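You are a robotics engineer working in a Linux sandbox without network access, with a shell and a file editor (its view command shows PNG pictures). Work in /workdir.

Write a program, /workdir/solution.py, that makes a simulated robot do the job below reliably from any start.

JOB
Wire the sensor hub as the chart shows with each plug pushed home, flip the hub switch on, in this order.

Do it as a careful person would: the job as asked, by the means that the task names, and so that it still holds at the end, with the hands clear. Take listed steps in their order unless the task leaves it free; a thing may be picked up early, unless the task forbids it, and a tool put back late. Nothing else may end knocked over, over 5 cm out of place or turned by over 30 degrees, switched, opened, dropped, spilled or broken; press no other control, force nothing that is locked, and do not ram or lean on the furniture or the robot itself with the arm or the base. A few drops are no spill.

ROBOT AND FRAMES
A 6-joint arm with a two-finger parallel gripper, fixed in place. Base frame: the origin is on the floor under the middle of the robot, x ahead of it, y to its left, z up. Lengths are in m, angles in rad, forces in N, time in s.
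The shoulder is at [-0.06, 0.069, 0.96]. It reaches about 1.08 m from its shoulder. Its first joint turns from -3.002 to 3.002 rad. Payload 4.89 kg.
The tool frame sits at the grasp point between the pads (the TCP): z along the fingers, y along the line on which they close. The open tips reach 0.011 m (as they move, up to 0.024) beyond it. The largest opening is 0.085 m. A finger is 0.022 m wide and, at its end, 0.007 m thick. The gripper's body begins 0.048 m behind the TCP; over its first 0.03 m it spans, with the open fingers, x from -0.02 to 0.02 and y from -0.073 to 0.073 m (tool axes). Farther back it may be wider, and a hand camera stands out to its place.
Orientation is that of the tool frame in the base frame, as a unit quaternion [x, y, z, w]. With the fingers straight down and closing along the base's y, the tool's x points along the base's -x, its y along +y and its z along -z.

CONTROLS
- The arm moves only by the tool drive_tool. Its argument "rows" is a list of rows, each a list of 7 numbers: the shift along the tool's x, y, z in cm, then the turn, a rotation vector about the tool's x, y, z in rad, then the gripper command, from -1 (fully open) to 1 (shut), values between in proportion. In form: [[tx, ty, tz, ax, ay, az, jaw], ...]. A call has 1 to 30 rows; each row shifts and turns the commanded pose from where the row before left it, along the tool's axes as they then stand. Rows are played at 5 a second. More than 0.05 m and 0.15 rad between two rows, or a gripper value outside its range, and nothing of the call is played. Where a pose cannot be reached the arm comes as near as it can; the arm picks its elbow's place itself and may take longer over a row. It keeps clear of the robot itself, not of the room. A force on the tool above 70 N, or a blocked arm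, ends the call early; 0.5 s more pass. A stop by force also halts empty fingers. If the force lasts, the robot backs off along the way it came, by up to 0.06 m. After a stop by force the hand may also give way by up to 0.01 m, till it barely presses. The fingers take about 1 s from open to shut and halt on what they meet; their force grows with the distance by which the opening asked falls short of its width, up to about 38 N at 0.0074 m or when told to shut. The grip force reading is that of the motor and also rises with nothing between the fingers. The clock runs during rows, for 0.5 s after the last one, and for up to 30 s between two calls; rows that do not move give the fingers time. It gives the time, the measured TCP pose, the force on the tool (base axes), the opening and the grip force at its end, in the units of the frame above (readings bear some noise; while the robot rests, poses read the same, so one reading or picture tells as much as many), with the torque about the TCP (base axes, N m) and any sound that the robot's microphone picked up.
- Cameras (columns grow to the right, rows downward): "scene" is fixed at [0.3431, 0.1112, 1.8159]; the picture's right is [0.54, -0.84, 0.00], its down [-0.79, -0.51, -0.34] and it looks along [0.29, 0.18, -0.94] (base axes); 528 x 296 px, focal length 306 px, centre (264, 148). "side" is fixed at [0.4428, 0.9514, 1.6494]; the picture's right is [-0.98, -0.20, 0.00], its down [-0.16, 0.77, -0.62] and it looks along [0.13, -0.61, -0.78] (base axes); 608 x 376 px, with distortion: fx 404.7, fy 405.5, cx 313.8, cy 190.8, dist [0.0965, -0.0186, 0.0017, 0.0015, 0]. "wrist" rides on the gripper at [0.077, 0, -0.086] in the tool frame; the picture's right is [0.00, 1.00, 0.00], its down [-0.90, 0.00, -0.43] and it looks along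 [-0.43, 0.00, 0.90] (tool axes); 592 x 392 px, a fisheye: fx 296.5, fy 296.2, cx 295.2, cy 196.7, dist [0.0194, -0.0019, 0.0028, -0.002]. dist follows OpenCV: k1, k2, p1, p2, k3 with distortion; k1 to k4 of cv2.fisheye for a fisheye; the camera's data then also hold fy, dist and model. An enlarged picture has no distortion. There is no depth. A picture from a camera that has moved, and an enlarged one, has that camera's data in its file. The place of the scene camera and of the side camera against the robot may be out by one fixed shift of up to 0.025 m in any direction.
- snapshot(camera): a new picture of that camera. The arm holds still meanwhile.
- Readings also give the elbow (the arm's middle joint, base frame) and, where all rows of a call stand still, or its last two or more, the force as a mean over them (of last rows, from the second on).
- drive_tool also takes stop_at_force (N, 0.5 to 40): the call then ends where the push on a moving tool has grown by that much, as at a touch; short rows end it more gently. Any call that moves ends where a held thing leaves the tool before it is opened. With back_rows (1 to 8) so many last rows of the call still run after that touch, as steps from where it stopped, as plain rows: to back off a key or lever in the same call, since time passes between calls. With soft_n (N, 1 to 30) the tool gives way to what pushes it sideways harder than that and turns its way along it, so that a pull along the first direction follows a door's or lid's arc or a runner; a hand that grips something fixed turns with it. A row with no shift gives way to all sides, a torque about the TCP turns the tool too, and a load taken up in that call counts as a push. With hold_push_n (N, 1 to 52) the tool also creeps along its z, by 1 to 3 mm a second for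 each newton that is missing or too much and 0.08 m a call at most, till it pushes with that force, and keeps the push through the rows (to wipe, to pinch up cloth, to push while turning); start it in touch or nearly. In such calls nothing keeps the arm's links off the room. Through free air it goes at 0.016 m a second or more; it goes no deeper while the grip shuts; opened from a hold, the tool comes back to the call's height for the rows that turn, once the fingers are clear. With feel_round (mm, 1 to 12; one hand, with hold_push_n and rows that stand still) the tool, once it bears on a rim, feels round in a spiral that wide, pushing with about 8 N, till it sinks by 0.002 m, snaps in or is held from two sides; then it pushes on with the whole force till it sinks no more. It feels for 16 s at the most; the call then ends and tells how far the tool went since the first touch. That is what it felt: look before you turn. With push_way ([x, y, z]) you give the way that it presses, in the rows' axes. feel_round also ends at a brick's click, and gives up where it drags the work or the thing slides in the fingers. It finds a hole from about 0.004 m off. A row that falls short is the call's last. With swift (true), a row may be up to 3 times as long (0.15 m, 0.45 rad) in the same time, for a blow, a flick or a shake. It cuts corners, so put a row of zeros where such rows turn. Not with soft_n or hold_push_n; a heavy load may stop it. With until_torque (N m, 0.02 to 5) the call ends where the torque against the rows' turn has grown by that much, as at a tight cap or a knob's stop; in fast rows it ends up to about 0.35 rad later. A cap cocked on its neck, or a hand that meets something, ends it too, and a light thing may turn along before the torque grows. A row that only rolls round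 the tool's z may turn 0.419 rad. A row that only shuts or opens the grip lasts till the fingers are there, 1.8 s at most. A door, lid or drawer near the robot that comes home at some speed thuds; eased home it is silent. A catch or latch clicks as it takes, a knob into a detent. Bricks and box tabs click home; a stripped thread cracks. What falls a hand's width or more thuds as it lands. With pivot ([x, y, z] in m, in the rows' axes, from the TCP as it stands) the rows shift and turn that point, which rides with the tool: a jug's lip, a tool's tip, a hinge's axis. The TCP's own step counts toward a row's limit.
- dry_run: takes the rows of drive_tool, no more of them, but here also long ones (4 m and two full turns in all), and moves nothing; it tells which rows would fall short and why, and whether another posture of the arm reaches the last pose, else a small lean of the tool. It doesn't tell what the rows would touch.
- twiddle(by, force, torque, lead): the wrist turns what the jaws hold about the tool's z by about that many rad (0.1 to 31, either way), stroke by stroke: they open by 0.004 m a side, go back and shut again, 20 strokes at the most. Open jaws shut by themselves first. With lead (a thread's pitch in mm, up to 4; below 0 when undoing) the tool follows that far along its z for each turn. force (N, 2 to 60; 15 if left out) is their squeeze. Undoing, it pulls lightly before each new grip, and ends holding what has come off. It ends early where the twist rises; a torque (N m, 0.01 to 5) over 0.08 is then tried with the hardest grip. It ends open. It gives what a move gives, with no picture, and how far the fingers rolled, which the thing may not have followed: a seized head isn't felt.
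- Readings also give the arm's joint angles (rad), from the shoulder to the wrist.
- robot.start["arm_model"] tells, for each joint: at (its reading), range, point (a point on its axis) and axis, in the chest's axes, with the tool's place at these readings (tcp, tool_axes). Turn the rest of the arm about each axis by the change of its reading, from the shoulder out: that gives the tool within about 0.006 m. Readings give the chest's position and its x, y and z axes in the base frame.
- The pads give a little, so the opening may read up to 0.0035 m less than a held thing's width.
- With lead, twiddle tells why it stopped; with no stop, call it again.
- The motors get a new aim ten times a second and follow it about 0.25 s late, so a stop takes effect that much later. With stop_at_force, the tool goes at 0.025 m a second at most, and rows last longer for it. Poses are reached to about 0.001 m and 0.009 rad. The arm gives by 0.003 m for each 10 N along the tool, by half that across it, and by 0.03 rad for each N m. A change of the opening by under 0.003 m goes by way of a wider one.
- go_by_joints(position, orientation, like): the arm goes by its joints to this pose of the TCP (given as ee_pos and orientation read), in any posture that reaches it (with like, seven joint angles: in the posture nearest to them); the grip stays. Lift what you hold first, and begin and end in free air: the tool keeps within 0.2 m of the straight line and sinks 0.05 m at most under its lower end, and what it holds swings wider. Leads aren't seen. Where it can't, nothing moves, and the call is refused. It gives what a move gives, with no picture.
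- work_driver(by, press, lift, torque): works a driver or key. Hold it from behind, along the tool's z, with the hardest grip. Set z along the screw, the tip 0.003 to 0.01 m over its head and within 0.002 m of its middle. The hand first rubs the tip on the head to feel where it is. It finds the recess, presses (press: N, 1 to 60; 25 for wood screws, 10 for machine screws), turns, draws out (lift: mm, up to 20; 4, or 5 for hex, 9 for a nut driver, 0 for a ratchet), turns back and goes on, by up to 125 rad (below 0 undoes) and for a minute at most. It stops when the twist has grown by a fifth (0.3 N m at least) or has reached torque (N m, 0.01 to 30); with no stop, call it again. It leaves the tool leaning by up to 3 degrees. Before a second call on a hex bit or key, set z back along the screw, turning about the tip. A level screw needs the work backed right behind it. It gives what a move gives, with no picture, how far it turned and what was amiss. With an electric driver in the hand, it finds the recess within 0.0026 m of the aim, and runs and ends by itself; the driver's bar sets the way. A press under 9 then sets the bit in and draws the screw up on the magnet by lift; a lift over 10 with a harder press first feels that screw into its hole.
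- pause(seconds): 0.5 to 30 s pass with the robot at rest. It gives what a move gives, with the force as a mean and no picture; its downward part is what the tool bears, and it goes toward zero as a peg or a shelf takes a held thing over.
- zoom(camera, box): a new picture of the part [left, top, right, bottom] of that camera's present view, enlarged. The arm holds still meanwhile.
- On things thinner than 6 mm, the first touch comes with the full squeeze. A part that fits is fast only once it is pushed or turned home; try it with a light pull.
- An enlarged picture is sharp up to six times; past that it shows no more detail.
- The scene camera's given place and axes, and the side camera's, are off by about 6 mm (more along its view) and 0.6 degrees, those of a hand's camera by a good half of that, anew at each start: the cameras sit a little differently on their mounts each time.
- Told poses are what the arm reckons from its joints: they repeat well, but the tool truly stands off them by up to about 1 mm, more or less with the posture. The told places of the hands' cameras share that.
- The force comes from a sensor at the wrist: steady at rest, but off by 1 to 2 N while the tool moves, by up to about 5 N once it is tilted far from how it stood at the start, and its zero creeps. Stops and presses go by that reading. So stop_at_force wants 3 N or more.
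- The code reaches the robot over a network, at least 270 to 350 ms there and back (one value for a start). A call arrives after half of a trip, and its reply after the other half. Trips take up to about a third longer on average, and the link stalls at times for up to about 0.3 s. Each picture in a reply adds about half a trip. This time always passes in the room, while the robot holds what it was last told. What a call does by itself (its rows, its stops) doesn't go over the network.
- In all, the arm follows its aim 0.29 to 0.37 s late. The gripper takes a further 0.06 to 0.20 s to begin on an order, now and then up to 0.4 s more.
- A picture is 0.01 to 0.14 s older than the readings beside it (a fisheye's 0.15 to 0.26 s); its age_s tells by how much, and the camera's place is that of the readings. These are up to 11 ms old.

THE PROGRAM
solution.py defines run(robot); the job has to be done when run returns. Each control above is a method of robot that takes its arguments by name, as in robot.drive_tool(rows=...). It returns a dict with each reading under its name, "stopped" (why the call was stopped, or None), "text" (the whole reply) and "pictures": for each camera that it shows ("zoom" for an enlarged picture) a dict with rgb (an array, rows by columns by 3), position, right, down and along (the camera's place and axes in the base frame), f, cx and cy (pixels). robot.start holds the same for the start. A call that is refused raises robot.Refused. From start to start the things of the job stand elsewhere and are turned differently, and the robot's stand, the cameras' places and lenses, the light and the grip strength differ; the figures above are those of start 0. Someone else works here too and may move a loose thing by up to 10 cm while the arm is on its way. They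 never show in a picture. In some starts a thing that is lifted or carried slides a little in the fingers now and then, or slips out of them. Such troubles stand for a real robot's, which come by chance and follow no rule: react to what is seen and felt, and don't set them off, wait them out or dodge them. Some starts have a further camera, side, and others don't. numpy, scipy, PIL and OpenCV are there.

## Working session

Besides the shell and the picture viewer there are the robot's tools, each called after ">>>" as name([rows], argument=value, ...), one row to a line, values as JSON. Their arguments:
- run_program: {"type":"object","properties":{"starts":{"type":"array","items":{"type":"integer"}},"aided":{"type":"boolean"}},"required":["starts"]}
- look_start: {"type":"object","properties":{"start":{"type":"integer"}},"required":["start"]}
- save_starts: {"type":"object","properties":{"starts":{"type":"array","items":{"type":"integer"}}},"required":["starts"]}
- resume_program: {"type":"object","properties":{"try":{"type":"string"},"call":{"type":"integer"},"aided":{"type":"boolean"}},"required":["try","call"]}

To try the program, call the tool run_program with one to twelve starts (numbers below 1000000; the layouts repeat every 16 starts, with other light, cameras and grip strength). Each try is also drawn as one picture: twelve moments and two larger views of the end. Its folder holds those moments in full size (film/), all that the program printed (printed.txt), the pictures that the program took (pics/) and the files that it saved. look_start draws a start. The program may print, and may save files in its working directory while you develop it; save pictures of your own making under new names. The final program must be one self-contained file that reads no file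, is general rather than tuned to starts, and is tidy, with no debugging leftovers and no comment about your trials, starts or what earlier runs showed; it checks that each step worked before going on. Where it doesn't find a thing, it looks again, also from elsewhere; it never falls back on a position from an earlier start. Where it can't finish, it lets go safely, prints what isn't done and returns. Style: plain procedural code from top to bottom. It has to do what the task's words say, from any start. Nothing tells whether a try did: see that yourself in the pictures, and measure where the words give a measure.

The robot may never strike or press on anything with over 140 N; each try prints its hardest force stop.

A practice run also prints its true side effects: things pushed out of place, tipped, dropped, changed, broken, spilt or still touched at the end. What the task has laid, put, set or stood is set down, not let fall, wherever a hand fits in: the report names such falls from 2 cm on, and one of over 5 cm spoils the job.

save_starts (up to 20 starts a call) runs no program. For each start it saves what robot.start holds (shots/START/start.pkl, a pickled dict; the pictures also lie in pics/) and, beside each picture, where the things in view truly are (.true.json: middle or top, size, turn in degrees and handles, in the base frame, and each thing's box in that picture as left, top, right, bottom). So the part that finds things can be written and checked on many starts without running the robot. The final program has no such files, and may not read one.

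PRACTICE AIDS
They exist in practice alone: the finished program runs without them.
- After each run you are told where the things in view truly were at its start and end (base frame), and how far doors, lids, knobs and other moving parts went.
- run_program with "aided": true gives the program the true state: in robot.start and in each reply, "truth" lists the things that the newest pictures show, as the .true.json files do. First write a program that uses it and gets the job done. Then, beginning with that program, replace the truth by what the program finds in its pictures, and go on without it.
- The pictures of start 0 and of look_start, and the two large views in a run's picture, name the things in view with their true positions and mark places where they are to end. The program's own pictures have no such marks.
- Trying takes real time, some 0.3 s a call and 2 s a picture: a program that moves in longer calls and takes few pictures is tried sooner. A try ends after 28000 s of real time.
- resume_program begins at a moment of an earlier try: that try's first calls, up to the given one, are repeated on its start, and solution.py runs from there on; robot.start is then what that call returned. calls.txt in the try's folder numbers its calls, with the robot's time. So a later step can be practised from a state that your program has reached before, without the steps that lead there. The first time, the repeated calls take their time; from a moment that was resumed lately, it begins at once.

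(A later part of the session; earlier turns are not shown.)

```bash
cd /workdir; cat > dev/grid.py <<'E'
import cv2,sys,numpy as np
# usage: grid.py out cols scale [r] files...
out=sys.argv[1];cols=int(sys.argv[2]);sc=float(sys.argv[3]);fs=sys.argv[4:]
rot=False
if fs[0]=='r': rot=True;fs=fs[1:]
ims=[]
for f in fs:
    im=cv2.imread(f)
    if rot: im=im[::-1,::-1].copy()
    if ims: im=cv2.resize(im,ims[0].shape[1::-1],interpolation=cv2.INTER_CUBIC)
    else: im=cv2.resize(im,None,fx=sc,fy=sc,interpolation=cv2.INTER_CUBIC)
    cv2.putText(im,f.split('/')[-1][:-4],(5,18),0,0.55,(255,0,255),2)
    ims.append(im)
while len(ims)%cols: ims.append(ims[0]*0)
cv2.imwrite(out,np.vstack([np.hstack(ims[i:i+cols]) for i in range(0,len(ims),cols)]))
E
P=runs/002_start0/pics; python3 dev/grid.py dev/g.png 2 1.4 r $P/002_wrist.png $P/005_wrist.png $P/007_wrist.png $P/008_zoom.png $P/011_wrist.png $P/012_zoom.png;  python3 dev/grid.py dev/g2.png 2 1.4 r $P/014_wrist.png $P/015_zoom.png $P/018_wrist.png $P/019_zoom.png $P/021_wrist.png $P/022_zoom.png; cat $P/012_zoom.json $P/011_wrist.json; file $P/012_zoom.png
```

```text
{"position": [0.6407, 0.3208, 0.8352], "right": [0.0019, 1.0, -0.0003], "down": [0.5676, -0.0008, 0.8233], "along": [0.8233, -0.0018, -0.5676], "f": 524.4, "cx": 293.8, "cy": 293.0, "age_s": 0.175}{"position": [0.6407, 0.3208, 0.8352], "right": [0.0017, 1.0, 0.0], "down": [0.5674, -0.001, 0.8234], "along": [0.8234, -0.0015, -0.5674], "f": 296.5, "cx": 295.2, "cy": 196.7, "fy": 296.2, "dist": [0.0194, -0.0019, 0.0028, -0.002], "model": "fisheye", "age_s": 0.193}bash: file: command not found
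```

View /workdir/dev/g.png

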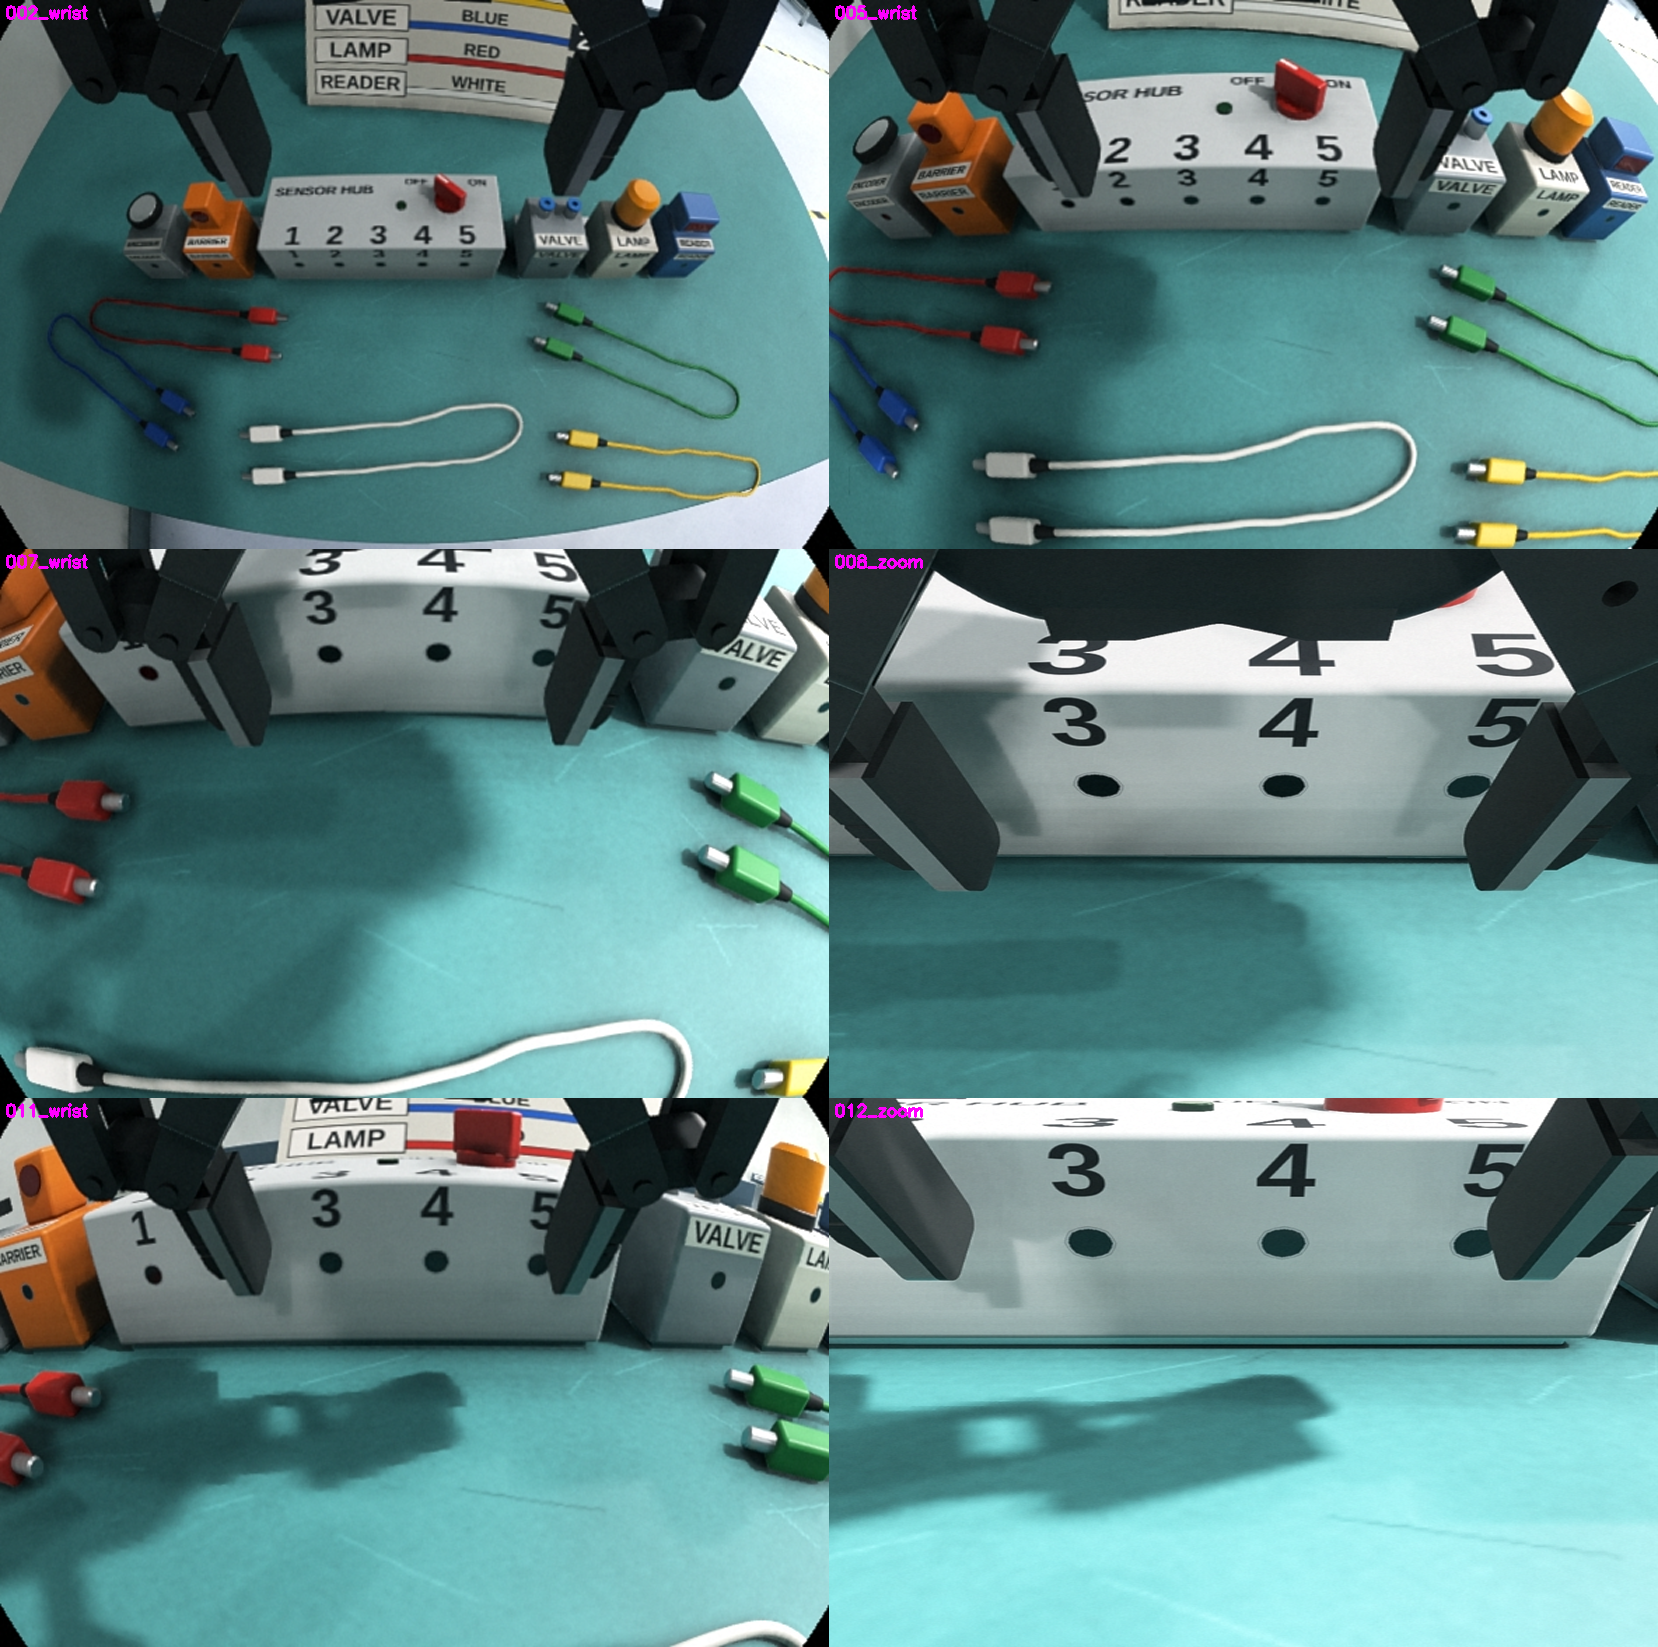

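View /workdir/dev/g2.png

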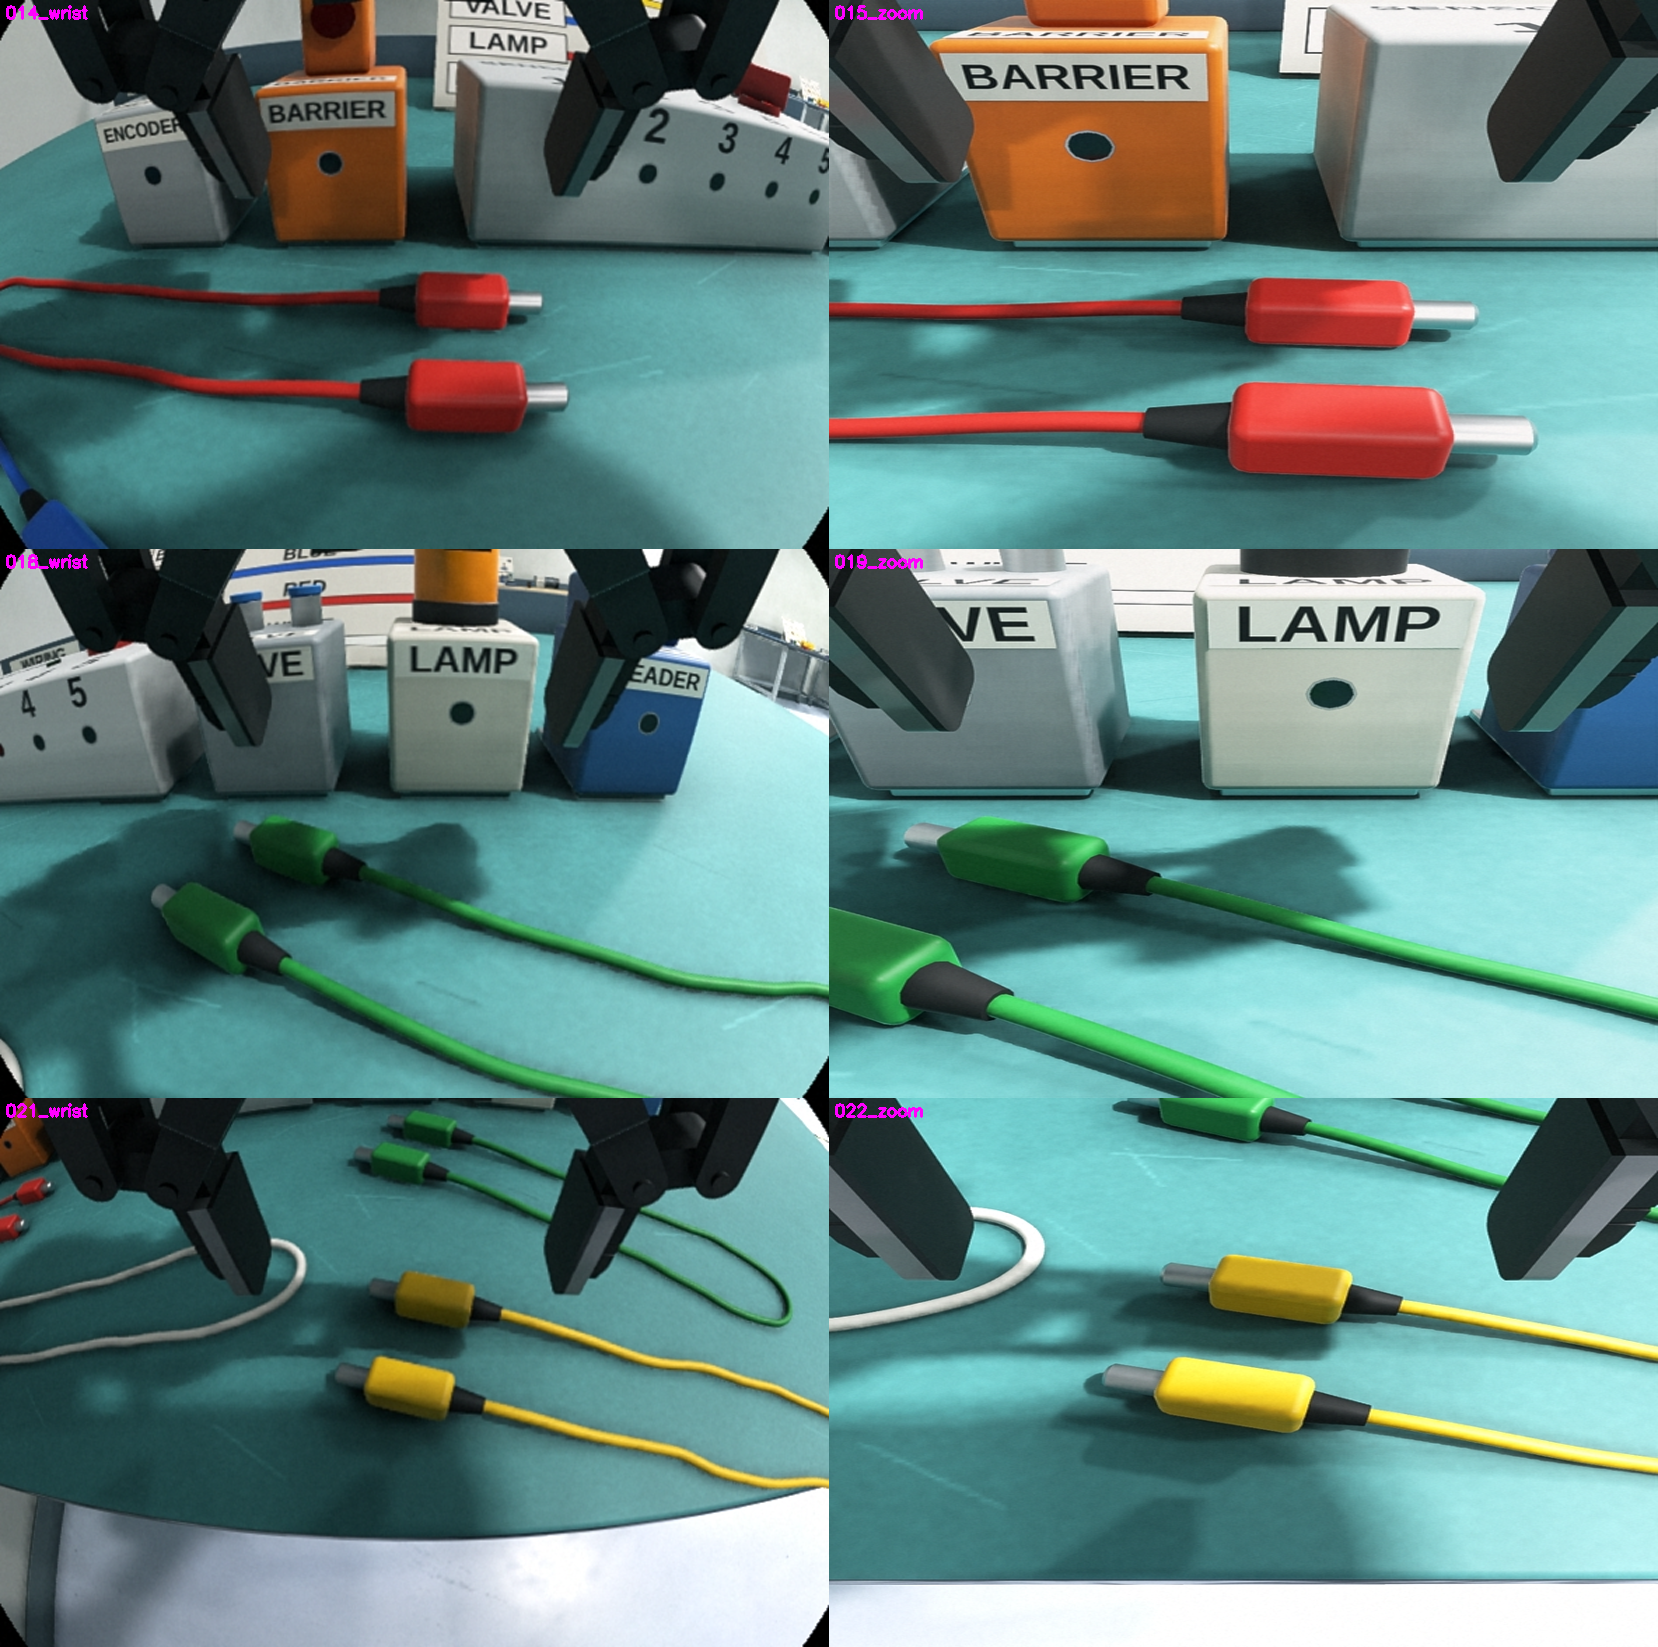

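```bash
cd /workdir; cat > dev/cam.py <<'E'
import numpy as np, cv2, json
def load(path):
    c=json.load(open(path+'.json')); c={k:(np.array(v) if isinstance(v,list) else v) for k,v in c.items()}
    c['rgb']=cv2.imread(path+'.png')[:,:,::-1].copy(); return c
def axes(c): 
    A=np.array([c['right'],c['down'],c['along']],float); u,s,v=np.linalg.svd(A); return u@v
def project(c,P):
    P=np.asarray(P,float); q=(P-c['position'])@axes(c).T
    x,y,z=q[...,0],q[...,1],q[...,2]
    if c.get('model')=='fisheye':
        r=np.hypot(x,y)+1e-12; t=np.arctan2(r,z); k=c['dist']
        s=t*(1+k[0]*t**2+k[1]*t**4+k[2]*t**6+k[3]*t**8)/r; a,b=x*s,y*s
    else:
        a,b=x/z,y/z
        if c.get('model')=='radial':
            k=c['dist'];r2=a*a+b*b;s=1+k[0]*r2+k[1]*r2**2
            a,b=a*s+2*k[2]*a*b+k[3]*(r2+2*a*a),b*s+k[2]*(r2+2*b*b)+2*k[3]*a*b
    return np.stack([c['cx']+c['f']*a,c['cy']+c.get('fy',c['f'])*b],-1)
def ray(c,uv):
    uv=np.asarray(uv,float); a=(uv[...,0]-c['cx'])/c['f']; b=(uv[...,1]-c['cy'])/c.get('fy',c['f'])
    if c.get('model')=='fisheye':
        d=np.hypot(a,b)+1e-12;t=d.copy();k=c['dist']
        for _ in range(8): t=d/(1+k[0]*t**2+k[1]*t**4+k[2]*t**6+k[3]*t**8)
        q=np.stack([a/d*np.sin(t),b/d*np.sin(t),np.cos(t)],-1)
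    else: q=np.stack([a,b,np.ones_like(a)],-1)
    q=q@axes(c); return q/np.linalg.norm(q,axis=-1,keepdims=True)
def ortho(c,o,ex,ey,w,h,res):
    U,V=np.meshgrid(np.arange(w)*res,np.arange(h)*res)
    P=np.array(o)+U[...,None]*np.array(ex)+V[...,None]*np.array(ey)
    uv=project(c,P).astype(np.float32)
    return cv2.remap(c['rgb'],uv[...,0],uv[...,1],cv2.INTER_CUBIC)
def tri(rs):
    A=np.zeros((3,3));b=np.zeros(3)
    for o,d in rs: M=np.eye(3)-np.outer(d,d);A+=M;b+=M@o
    X=np.linalg.solve(A,b); return X,[float(np.linalg.norm(np.cross(X-o,d))) for o,d in rs]
E
cat > dev/t1.py <<'E'
import sys; sys.path.insert(0,'dev')
from cam import *
P='runs/002_start0/pics/'
ims=[]
for n in ['002_wrist','005_wrist','007_wrist','011_wrist','012_zoom','014_wrist','018_wrist','025_wrist']:
    c=load(P+n); print(n,c['rgb'].shape)
    im=ortho(c,[0.80,0.60,0.83],[0,-1,0],[0,0,-1],1500,250,0.0004)
    for y in np.arange(0.6,0,-0.05):
        u=int(round((0.6-y)/0.0004)); cv2.line(im,(u,0),(u,249),(255,0,255),1); cv2.putText(im,'%.2f'%y,(u,12),0,0.4,(255,255,0),1)
    for z in (0.74,0.78,0.81):
        v=int(round((0.83-z)/0.0004)); cv2.line(im,(0,v),(1500,v),(255,0,255),1)
    ims.append(im)
cv2.imwrite('dev/g.png',np.vstack(ims[1:])[:,:,::-1])
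E
python3 dev/t1.py
```

```text
002_wrist (392, 592, 3)
005_wrist (392, 592, 3)
007_wrist (392, 592, 3)
011_wrist (392, 592, 3)
012_zoom (592, 592, 3)
014_wrist (392, 592, 3)
018_wrist (392, 592, 3)
025_wrist (392, 592, 3)
```

View /workdir/dev/g.png

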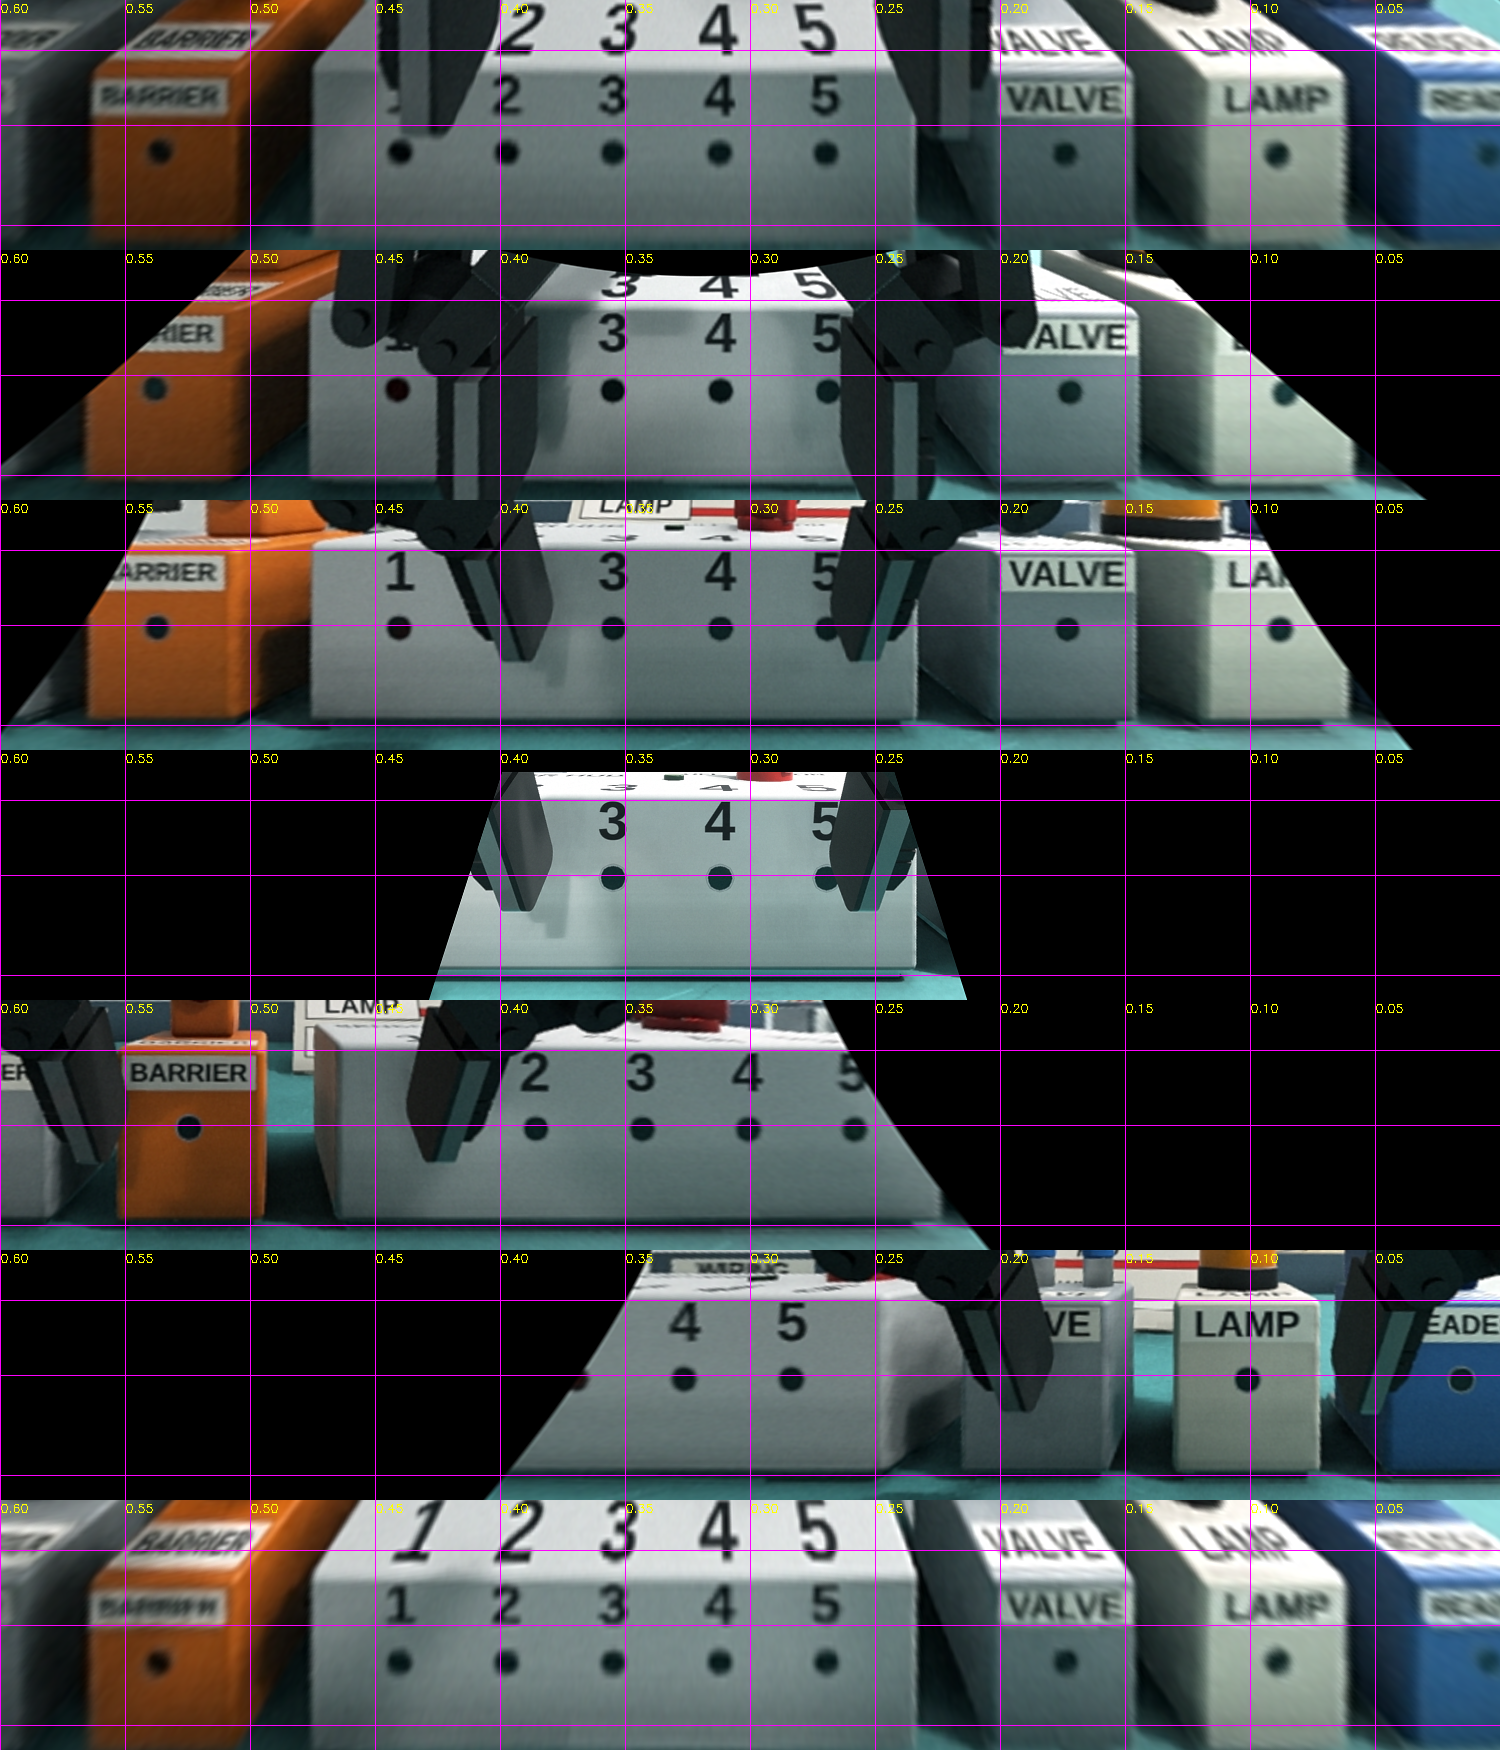

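```bash
cd /workdir; cat > dev/t2.py <<'E'
import sys; sys.path.insert(0,'dev')
from cam import *
from scipy.optimize import least_squares
from scipy.spatial.transform import Rotation as Rot
P='runs/002_start0/pics/'
ys=np.array([0.6,0.52,0.43,0.39,0.35,0.31,0.27,0.18,0.10,0.02])
obs=[]
for n in ['002_wrist','005_wrist','007_wrist','008_zoom','011_wrist','012_zoom','014_wrist','015_zoom','018_wrist','019_zoom','025_wrist']:
    c=load(P+n); res=0.0002
    out=[]
    for i,y in enumerate(ys):
        im=ortho(c,[0.79,y+0.012,0.784+0.012],[0,-1,0],[0,0,-1],121,121,res).astype(np.float32).max(2)
        if im.min()<=0: continue
        l=np.log(im+5)
        yy,xx=np.mgrid[-32:33,-32:33]; r=np.hypot(xx,yy)*res
        k=(r<0.0045).astype(np.float32)
        s=cv2.matchTemplate(l,-k,cv2.TM_CCOEFF_NORMED)
        _,m,_,(u,v)=cv2.minMaxLoc(s)
        if m>0.85:
            X=np.array([0.79,y+0.012-(u+32)*res,0.796-(v+32)*res]); out.append((i,round(m,2),X[1:].round(4).tolist()))
            obs.append((n,c,i,ray(c,project(c,X))))
    print(n,out)
def f(p):
    r=[]
    for n,c,i,d in obs:
        A=axes(c); o=c['position']+A.T@p[:3]; dd=A.T@Rot.from_rotvec(p[3:6]).apply(A@d)
        X=np.array([p[6],p[8+i],p[7]]); r+=list(np.cross(X-o,dd)*1000)
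    return np.r_[r,p[:3]/0.003*0.2,p[3:6]/0.006*0.2]
s=least_squares(f,np.r_[np.zeros(6),0.79,0.784,ys],x_scale=0.001); print(s.x.round(4),np.std(s.fun))
E
python3 dev/t2.py
```

```text
002_wrist []
005_wrist [(0, 0.86, [0.6024, 0.7836]), (1, 0.86, [0.5224, 0.7832]), (2, 0.85, [0.4326, 0.783]), (3, 0.87, [0.3926, 0.783]), (4, 0.9, [0.3528, 0.7828]), (5, 0.9, [0.313, 0.7828]), (6, 0.9, [0.273, 0.7826]), (7, 0.89, [0.1836, 0.7824]), (8, 0.88, [0.1042, 0.782]), (9, 0.86, [0.0246, 0.7818])]
007_wrist [(2, 0.93, [0.4316, 0.783]), (4, 0.92, [0.3522, 0.7826]), (5, 0.93, [0.3126, 0.7826]), (7, 0.92, [0.1838, 0.782])]
008_zoom [(4, 0.95, [0.3524, 0.783]), (5, 0.95, [0.3128, 0.783])]
011_wrist [(1, 0.92, [0.5238, 0.7826]), (2, 0.93, [0.433, 0.7824]), (4, 0.95, [0.3526, 0.7824]), (5, 0.95, [0.3126, 0.7824]), (7, 0.94, [0.1824, 0.7822])]
012_zoom [(4, 0.98, [0.3528, 0.7826]), (5, 0.97, [0.3128, 0.7824])]
014_wrist [(0, 0.94, [0.6028, 0.7828]), (1, 0.95, [0.5224, 0.7826]), (3, 0.95, [0.3924, 0.7822]), (4, 0.94, [0.3524, 0.782]), (5, 0.94, [0.3126, 0.782])]
015_zoom [(1, 0.96, [0.5228, 0.7822])]
018_wrist [(5, 0.93, [0.3136, 0.782]), (6, 0.94, [0.2734, 0.782]), (8, 0.95, [0.1024, 0.7818]), (9, 0.93, [0.0222, 0.7818])]
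019_zoom [(8, 0.97, [0.1026, 0.782])]
025_wrist [(2, 0.88, [0.4332, 0.7814]), (3, 0.89, [0.393, 0.7812]), (4, 0.89, [0.3528, 0.7812]), (5, 0.88, [0.3128, 0.7814]), (6, 0.88, [0.2726, 0.7814]), (7, 0.89, [0.1826, 0.7814]), (8, 0.87, [0.103, 0.7816]), (9, 0.87, [0.0232, 0.7814])]
[ 1.400e-03 -2.200e-03  1.300e-03 -1.600e-03 -3.600e-03 -5.000e-04
  7.895e-01  7.800e-01  6.034e-01  5.234e-01  4.332e-01  3.932e-01
  3.533e-01  3.134e-01  2.732e-01  1.834e-01  1.034e-01  2.340e-02] 0.14197361002730127
```

```bash
cd /workdir; cat > solution.py <<'E'
import numpy as np, pickle
from scipy.spatial.transform import Rotation as Rot
np.set_printoptions(precision=4,suppress=True,linewidth=200)
DOWN=np.array([[-1,0,0],[0,1,0],[0,0,-1.]])
S={}
def pose(r): return np.array(r['ee_pos']), Rot.from_quat(r['orientation']).as_matrix()
def rows_to(p0,R0,p1,R1,jaw,step=0.04,turn=0.12):
    rv=Rot.from_matrix(R0.T@R1).as_rotvec()
    n=max(1,int(np.ceil(max(np.linalg.norm(p1-p0)/step,np.linalg.norm(rv)/turn))))
    rows=[];R=R0
    for i in range(n):
        rows.append([*(R.T@(p1-p0)/n*100),*(rv/n),jaw]); R=R@Rot.from_rotvec(rv/n).as_matrix()
    return [[float(x) for x in r] for r in rows]
def show(tag):
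    r=S['r'];p,R=pose(r)
    extra=[l for l in r['text'].split('\n') if l.split(':')[0] not in ('t','ee_pos','orientation','contact_force','torque','width','grip_force','joint angles','elbow','chest position','chest axes',"joints allow a turn about the tool's z of")]
    print(tag,r['t'],p,'err',(p-S['p'])*1000,Rot.from_matrix(R@S['R'].T).as_rotvec(),'F',r['contact_force'],r['torque'],'w',r['width'],r['grip_force'],r['stopped'],extra)
def go(robot,p,R,jaw=-1,step=0.04,**kw):
    p0,R0=pose(S['r']); rows=rows_to(p0,R0,np.array(p),R,jaw,step)
    S['p'],S['R']=np.array(p),R
    while rows:
        S['r']=robot.drive_tool(rows=rows[:30],**kw); rows=rows[30:]
    show('go')
def still(robot,jaw,n=1):
    S['r']=robot.drive_tool(rows=[[0,0,0,0,0,0,jaw]]*n); show('still')
def ori(yaw,a=0): return Rot.from_euler('z',yaw,degrees=True).as_matrix()@Rot.from_euler('y',-a,degrees=True).as_matrix()@DOWN
def run(robot):
    S['r']=robot.start
    log=[]
    sw=[t for t in robot.start['truth'] if t['name']=='hub switch'][0]['pivot']
    hx,hy=sw[0]-0.05,sw[1]+0.065
    def snap(z=True):
        r=robot.snapshot(camera='wrist'); log.append(r)
        print([(t['centre'],t['yaw'],t['tilt']) for t in r['truth'] if t['name']=='green plug'])
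        if z: log.append(robot.zoom(camera='wrist',box=[226,200,366,340]))
        return r
    pl=[t for t in robot.start['truth'] if t['name']=='green plug'][0]
    c=np.array(pl['centre']); R=ori(pl['yaw'])
    go(robot,[c[0],c[1],0.9],R)
    for i in range(3): still(robot,-1)
    S['r']=robot.pause(seconds=1); show('pause')
    for j in (0.0,0.3,0.6,1,0.2): still(robot,j); still(robot,j,3)
    go(robot,[c[0],c[1],0.80],R,0.2); snap()
    go(robot,[c[0],c[1],0.80],R,0.2)
    go(robot,[c[0],c[1],0.766],R,0.2,0.01); snap()
    still(robot,1); still(robot,1,2); snap()
    go(robot,[c[0],c[1],0.81],R,1,0.02); snap()
    go(robot,[hx-0.06,hy-0.04,0.80],ori(0),1,0.02); snap()
    go(robot,[hx-0.035,hy-0.04,0.7995],ori(0),1,0.01); snap()
    log.append(robot.snapshot(camera='side'));log.append(robot.snapshot(camera='scene'))
    for i in range(12):
        go(robot,[hx-0.033+0.002*i,hy-0.04,0.7995],ori(0),1,0.01)
        if abs(S['r']['contact_force'][0])>25: break
    snap()
    pickle.dump(log,open('log.pkl','wb'))
E
```

```text
(no output)
```

>>> run_program(starts=[0], aided=true)

```text
start 0: the program ran to its end; ended at 61 s after 51 calls; force stops 0; side effects: green patch a is still touched; picture: runs/003_start0/film.png
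truly, at the start (base frame, m): green lead middle [0.673, 0.043, 0.743]; green plug middle [0.712, 0.175, 0.747], turned 64.0 degrees; green plug middle [0.748, 0.159, 0.747], turned 67.0 degrees; yellow lead middle [0.568, 0.032, 0.743]; yellow plug middle [0.582, 0.17, 0.747], turned 68.0 degrees; yellow plug middle [0.62, 0.16, 0.747], turned 77.0 degrees; blue lead middle [0.686, 0.695, 0.743]; blue plug middle [0.614, 0.578, 0.747], turned 67.0 degrees; blue plug middle [0.651, 0.562, 0.747], turned 74.0 degrees; red lead middle [0.736, 0.61, 0.743]; red plug middle [0.707, 0.475, 0.747], turned 93.0 degrees; red plug middle [0.747, 0.472, 0.747], turned 85.0 degrees; white lead middle [0.627, 0.32, 0.743]; white plug middle [0.589, 0.452, 0.747], turned 97.0 degrees; white plug middle [0.628, 0.457, 0.747], turned 99.0 degrees; hub switch middle [0.84, 0.285, 0.823], turned to 0.0 degrees (shut 0.0, open 90.0)
truly, at the end (base frame, m): green lead middle [0.642, 0.207, 0.757]; green plug middle [0.775, 0.31, 0.78], turned -156.0 degrees; green plug middle [0.76, 0.161, 0.747], turned 178.0 degrees; yellow lead middle [0.567, 0.032, 0.743]; yellow plug middle [0.582, 0.17, 0.747], turned 162.0 degrees; yellow plug middle [0.62, 0.16, 0.747], turned 81.0 degrees; blue lead middle [0.686, 0.695, 0.743]; blue plug middle [0.614, 0.578, 0.747], turned 67.0 degrees; blue plug middle [0.651, 0.562, 0.747], turned 74.0 degrees; red lead middle [0.736, 0.61, 0.743]; red plug middle [0.707, 0.475, 0.747], turned 93.0 degrees; red plug middle [0.747, 0.472, 0.747], turned 85.0 degrees; white lead middle [0.627, 0.32, 0.743]; white plug middle [0.589, 0.452, 0.747], turned 97.0 degrees; white plug middle [0.628, 0.457, 0.747], turned 99.0 degrees; hub switch middle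 [0.84, 0.285, 0.823], turned to 0.0 degrees (shut 0.0, open 90.0)
truly, parts that move: hub switch turns from 0 (shut) to 90 (open) degrees: 0 at the start, 0 to 0 on the way, 0 at the end
0.0] w 0.0151 37.8 None ['mean force: [-0.47, -0.02, 0.66]']
[([0.712, 0.175, 0.748], -74.0, 90), ([0.748, 0.159, 0.747], 67.0, 90)]
go 38.0 [0.7119 0.1754 0.8104] err [-0.1  0.4  0.4] [-0.0021  0.0034  0.0002] F [-0.3, -0.2, -1.3] [0.02, -0.05, -0.02] w 0.0151 38.1 None []
[([0.712, 0.176, 0.793], -75.0, 90), ([0.748, 0.159, 0.747], 147.0, 90)]
go 41.9 [0.7302 0.3102 0.8002] err [0.2 0.2 0.2] [0.002 0.    0.004] F [0.1, 0.0, -1.0] [-0.01, 0.01, 0.0] w 0.0151 38.2 None []
[([0.731, 0.31, 0.782], -23.0, 90), ([0.76, 0.162, 0.747], 179.0, 90)]
go 44.3 [0.7554 0.3092 0.8007] err [ 0.4 -0.8  1.2] [ 0.002  0.    -0.004] F [-1.1, 0.0, -0.2] [-0.02, -0.13, 0.01] w 0.0148 38.1 None []
[([0.756, 0.309, 0.783], -19.0, 90), ([0.762, 0.162, 0.747], 177.0, 90)]
go 47.3 [0.7567 0.3103 0.7983] err [-0.3  0.3 -1.2] [ 0.002  0.    -0.004] F [-0.9, -0.7, -0.4] [0.09, -0.08, 0.02] w 0.0148 37.9 None []
go 48.5 [0.7593 0.3097 0.8002] err [ 0.3 -0.3  0.7] [0.002 0.    0.006] F [-1.1, -1.0, -1.0] [0.13, -0.12, 0.0] w 0.0148 38.0 None []
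go 49.6 [0.7608 0.3103 0.7995] err [-0.2  0.3  0. ] [-0.006 -0.006 -0.004] F [-0.9, -0.9, -1.3] [0.12, -0.12, 0.01] w 0.0148 38.0 None []
go 50.9 [0.7627 0.3094 0.7992] err [-0.3 -0.6 -0.3] [ 0.002  0.    -0.002] F [-0.3, -0.2, -1.0] [0.01, -0.02, 0.0] w 0.0148 37.9 None []
go 52.0 [0.7646 0.3095 0.7981] err [-0.4 -0.5 -1.4] [-0.006  0.01   0.004] F [-2.2, -3.5, -2.4] [0.09, 0.11, -0.06] w 0.0148 38.1 None []
go 53.3 [0.7663 0.3096 0.7983] err [-0.7 -0.4 -1.2] [0.002 0.008 0.   ] F [-4.9, -5.2, -5.2] [0.0, 0.21, -0.12] w 0.0148 37.6 None []
go 54.5 [0.768  0.3099 0.7982] err [-1.  -0.1 -1.3] [-0.002  0.004 -0.002] F [-7.0, -3.5, -7.5] [-0.13, 0.18, -0.1] w 0.0148 37.6 None []
go 55.6 [0.7698 0.3097 0.7982] err [-1.2 -0.3 -1.3] [-0.004  0.008 -0.004] F [-9.8, -5.7, -9.1] [-0.04, 0.22, -0.12] w 0.0148 37.2 None []
go 56.8 [0.7724 0.3096 0.7981] err [-0.6 -0.4 -1.4] [ 0.002 -0.002  0.002] F [-9.8, -6.6, -11.5] [-0.07, 0.33, -0.14] w 0.0148 37.8 None []
go 58.0 [0.7747 0.3096 0.7982] err [-0.3 -0.4 -1.3] [0.002 0.    0.002] F [-10.5, -6.7, -14.1] [-0.03, 0.33, -0.12] w 0.0148 37.6 None ['heard: snap']
go 59.2 [0.7749 0.3098 0.7983] err [-2.1 -0.2 -1.2] [-0.002  0.008 -0.004] F [-16.3, -8.8, -15.7] [-0.06, 0.28, -0.12] w 0.0148 37.6 None []
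go 60.3 [0.775  0.3098 0.7985] err [-4.  -0.2 -1. ] [-0.004  0.014 -0.002] F [-30.2, -11.7, -14.4] [-0.16, 0.41, -0.23] w 0.0148 37.7 None []
[([0.775, 0.31, 0.78], -156.0, 89), ([0.76, 0.161, 0.747], 178.0, 90)]
```

```bash
cd /workdir; d=$(ls -d runs/* | tail -1); echo $d; cat $d/printed.txt | head -32; ls $d/pics | grep png | tr '\n' ' '
```

```text
runs/003_start0
go 4.2 [0.7127 0.175  0.9003] err [0.7 0.  0.3] [-0.0011  0.0017  0.0029] F [-0.2, -0.8, -0.6] [0.11, -0.03, -0.01] w 0.0853 0.0 None []
still 5.3 [0.7123 0.1755 0.9004] err [0.3 0.5 0.4] [-0.0017 -0.0011  0.0002] F [0.2, -0.1, -0.5] [0.0, 0.02, -0.01] w 0.0853 0.1 None ['mean force: [0.48, -0.24, -0.11]']
still 6.5 [0.7123 0.1755 0.9004] err [0.3 0.5 0.4] [-0.0017 -0.0011  0.0002] F [0.4, 0.0, -0.8] [0.0, 0.07, 0.01] w 0.0853 0.0 None ['mean force: [0.32, -0.17, -0.57]']
still 7.7 [0.7123 0.1755 0.9004] err [0.3 0.5 0.4] [-0.0017 -0.0011  0.0002] F [0.5, -0.1, -0.6] [0.0, 0.07, 0.01] w 0.0853 0.1 None ['mean force: [0.52, -0.12, -0.64]']
pause 9.5 [0.7124 0.1755 0.9004] err [0.4 0.5 0.4] [-0.0017 -0.0011  0.0002] F [0.7, 0.0, -0.6] [0.01, 0.12, 0.01] w 0.0853 0.1 None ['mean force: [0.61, -0.08, -0.42]']
still 11.3 [0.7124 0.1755 0.9004] err [0.4 0.5 0.4] [-0.0017 -0.0011  0.0002] F [0.6, -0.1, -0.4] [0.03, 0.1, 0.0] w 0.0429 0.1 None ['mean force: [0.53, 0.06, -0.55]']
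still 12.9 [0.7123 0.1755 0.9004] err [0.3 0.5 0.4] [-0.0017 -0.0011  0.0002] F [0.5, 0.1, -0.4] [-0.01, 0.08, 0.0] w 0.0429 0.1 None ['mean force: [0.32, -0.1, -0.37]']
still 14.4 [0.7123 0.1755 0.9004] err [0.3 0.5 0.4] [-0.0017 -0.0011  0.0002] F [0.1, 0.1, 0.0] [0.0, 0.04, -0.01] w 0.0299 0.1 None ['mean force: [0.3, 0.07, -0.33]']
still 16.0 [0.7124 0.1755 0.9004] err [0.4 0.5 0.4] [-0.0017 -0.0011  0.0002] F [0.2, 0.2, -0.3] [-0.02, 0.05, 0.0] w 0.0299 0.1 None ['mean force: [0.26, 0.11, -0.24]']
still 17.6 [0.7124 0.1755 0.9004] err [0.4 0.5 0.4] [-0.0017 -0.0011  0.0002] F [-0.4, -0.3, 0.0] [0.04, -0.05, 0.0] w 0.0169 0.0 None ['mean force: [-0.12, -0.31, -0.34]']
still 19.2 [0.7123 0.1755 0.9004] err [0.3 0.5 0.4] [-0.0017 -0.0011  0.0002] F [0.0, -0.4, 0.1] [0.05, 0.03, -0.01] w 0.0169 0.1 None ['mean force: [-0.13, -0.3, 0.13]']
still 20.9 [0.7123 0.1755 0.9004] err [0.3 0.5 0.4] [-0.0017 -0.0011  0.0002] F [-0.4, 0.0, 0.1] [0.02, -0.02, -0.02] w 0.0 30.3 None ['mean force: [-0.37, -0.31, -0.02]']
still 22.5 [0.7124 0.1755 0.9004] err [0.4 0.5 0.4] [-0.0017 -0.0011  0.0002] F [-0.2, -0.1, 0.0] [0.01, 0.0, -0.02] w 0.0 30.8 None ['mean force: [-0.26, -0.13, 0.01]']
still 24.3 [0.7123 0.1755 0.9004] err [0.3 0.5 0.4] [-0.0017 -0.0011  0.0002] F [-0.5, 0.1, 0.7] [0.0, -0.03, -0.01] w 0.0341 0.1 None ['mean force: [-0.44, -0.03, 0.19]']
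still 25.9 [0.7124 0.1755 0.9004] err [0.4 0.5 0.4] [-0.0017 -0.0011  0.0002] F [-0.3, -0.4, 0.5] [0.07, -0.02, -0.02] w 0.0341 0.0 None ['mean force: [-0.34, -0.16, 0.32]']
go 27.5 [0.7124 0.1756 0.7998] err [ 0.4  0.6 -0.2] [ 0.0021 -0.0034  0.0002] F [-0.5, -0.5, 0.2] [0.05, -0.07, 0.01] w 0.0341 0.0 None []
[([0.712, 0.175, 0.747], 64.0, 90), ([0.748, 0.159, 0.747], 67.0, 90)]
go 29.6 [0.7113 0.1749 0.7998] err [-0.7 -0.1 -0.2] [ 0.0021 -0.0034  0.0002] F [-0.5, -0.3, -0.1] [0.06, -0.04, 0.01] w 0.0341 0.1 None []
go 31.4 [0.7115 0.1748 0.7661] err [-0.5 -0.2  0.1] [-0.0049  0.004   0.0002] F [-0.8, -0.6, -0.4] [0.1, -0.12, -0.01] w 0.0341 0.2 None []
[([0.712, 0.175, 0.747], 64.0, 90), ([0.748, 0.159, 0.747], 67.0, 90)]
still 34.1 [0.7116 0.175  0.7653] err [-0.4  0.  -0.7] [-0.0021  0.0034  0.0002] F [-0.4, -0.3, 0.6] [0.05, -0.07, -0.01] w 0.0151 37.4 None ['mean force: [-0.3, -0.24, 0.47]']
still 35.5 [0.7116 0.175  0.7653] err [-0.4  0.  -0.7] [-0.0021  0.0034  0.0002] F [-0.5, 0.0, 0.6] [0.01, -0.05, 0.0] w 0.0151 37.8 None ['mean force: [-0.47, -0.02, 0.66]']
[([0.712, 0.175, 0.748], -74.0, 90), ([0.748, 0.159, 0.747], 67.0, 90)]
go 38.0 [0.7119 0.1754 0.8104] err [-0.1  0.4  0.4] [-0.0021  0.0034  0.0002] F [-0.3, -0.2, -1.3] [0.02, -0.05, -0.02] w 0.0151 38.1 None []
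[([0.712, 0.176, 0.793], -75.0, 90), ([0.748, 0.159, 0.747], 147.0, 90)]
go 41.9 [0.7302 0.3102 0.8002] err [0.2 0.2 0.2] [0.002 0.    0.004] F [0.1, 0.0, -1.0] [-0.01, 0.01, 0.0] w 0.0151 38.2 None []
[([0.731, 0.31, 0.782], -23.0, 90), ([0.76, 0.162, 0.747], 179.0, 90)]
go 44.3 [0.7554 0.3092 0.8007] err [ 0.4 -0.8  1.2] [ 0.002  0.    -0.004] F [-1.1, 0.0, -0.2] [-0.02, -0.13, 0.01] w 0.0148 38.1 None []
[([0.756, 0.309, 0.783], -19.0, 90), ([0.762, 0.162, 0.747], 177.0, 90)]
go 47.3 [0.7567 0.3103 0.7983] err [-0.3  0.3 -1.2] [ 0.002  0.    -0.004] F [-0.9, -0.7, -0.4] [0.09, -0.08, 0.02] w 0.0148 37.9 None []
go 48.5 [0.7593 0.3097 0.8002] err [ 0.3 -0.3  0.7] [0.002 0.    0.006] F [-1.1, -1.0, -1.0] [0.13, -0.12, 0.0] w 0.0148 38.0 None []
go 49.6 [0.7608 0.3103 0.7995] err [-0.2  0.3  0. ] [-0.006 -0.006 -0.004] F [-0.9, -0.9, -1.3] [0.12, -0.12, 0.01] w 0.0148 38.0 None []
000_scene.png 000_side.png 000_wrist.png 021_wrist.png 022_zoom.png 026_wrist.png 027_zoom.png 031_wrist.png 032_zoom.png 034_wrist.png 035_zoom.png 038_wrist.png 039_zoom.png 041_wrist.png 042_zoom.png 043_side.png 044_scene.png 059_wrist.png 060_zoom.png 
```

```bash
cd /workdir; P=runs/003_start0/pics; python3 dev/grid.py dev/g.png 3 0.9 r $P/021_wrist.png $P/026_wrist.png $P/034_wrist.png $P/038_wrist.png $P/041_wrist.png $P/059_wrist.png;  python3 dev/grid.py dev/g2.png 4 0.7 r $P/027_zoom.png $P/035_zoom.png $P/042_zoom.png $P/060_zoom.png; python3 -c "
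import cv2,numpy as np
a=cv2.imread('dev/g.png');b=cv2.imread('dev/g2.png');b=cv2.resize(b,(a.shape[1],int(b.shape[0]*a.shape[1]/b.shape[1])))
s=cv2.imread('$P/043_side.png');t=cv2.imread('$P/044_scene.png');s=cv2.resize(s,(799,494));t=cv2.resize(t,(a.shape[1]-799,494))
cv2.imwrite('dev/g.png',np.vstack([a,b,np.hstack([s,t])]))"; cat $P/035_zoom.json
```

```text
{"position": [0.6786, 0.1069, 0.8962], "right": [-0.8987, 0.4386, 0.0024], "down": [0.3976, 0.8123, 0.4267], "along": [0.1852, 0.3844, -0.9044], "f": 1133.5, "cx": 292.3, "cy": -12.8, "age_s": 0.172}
```

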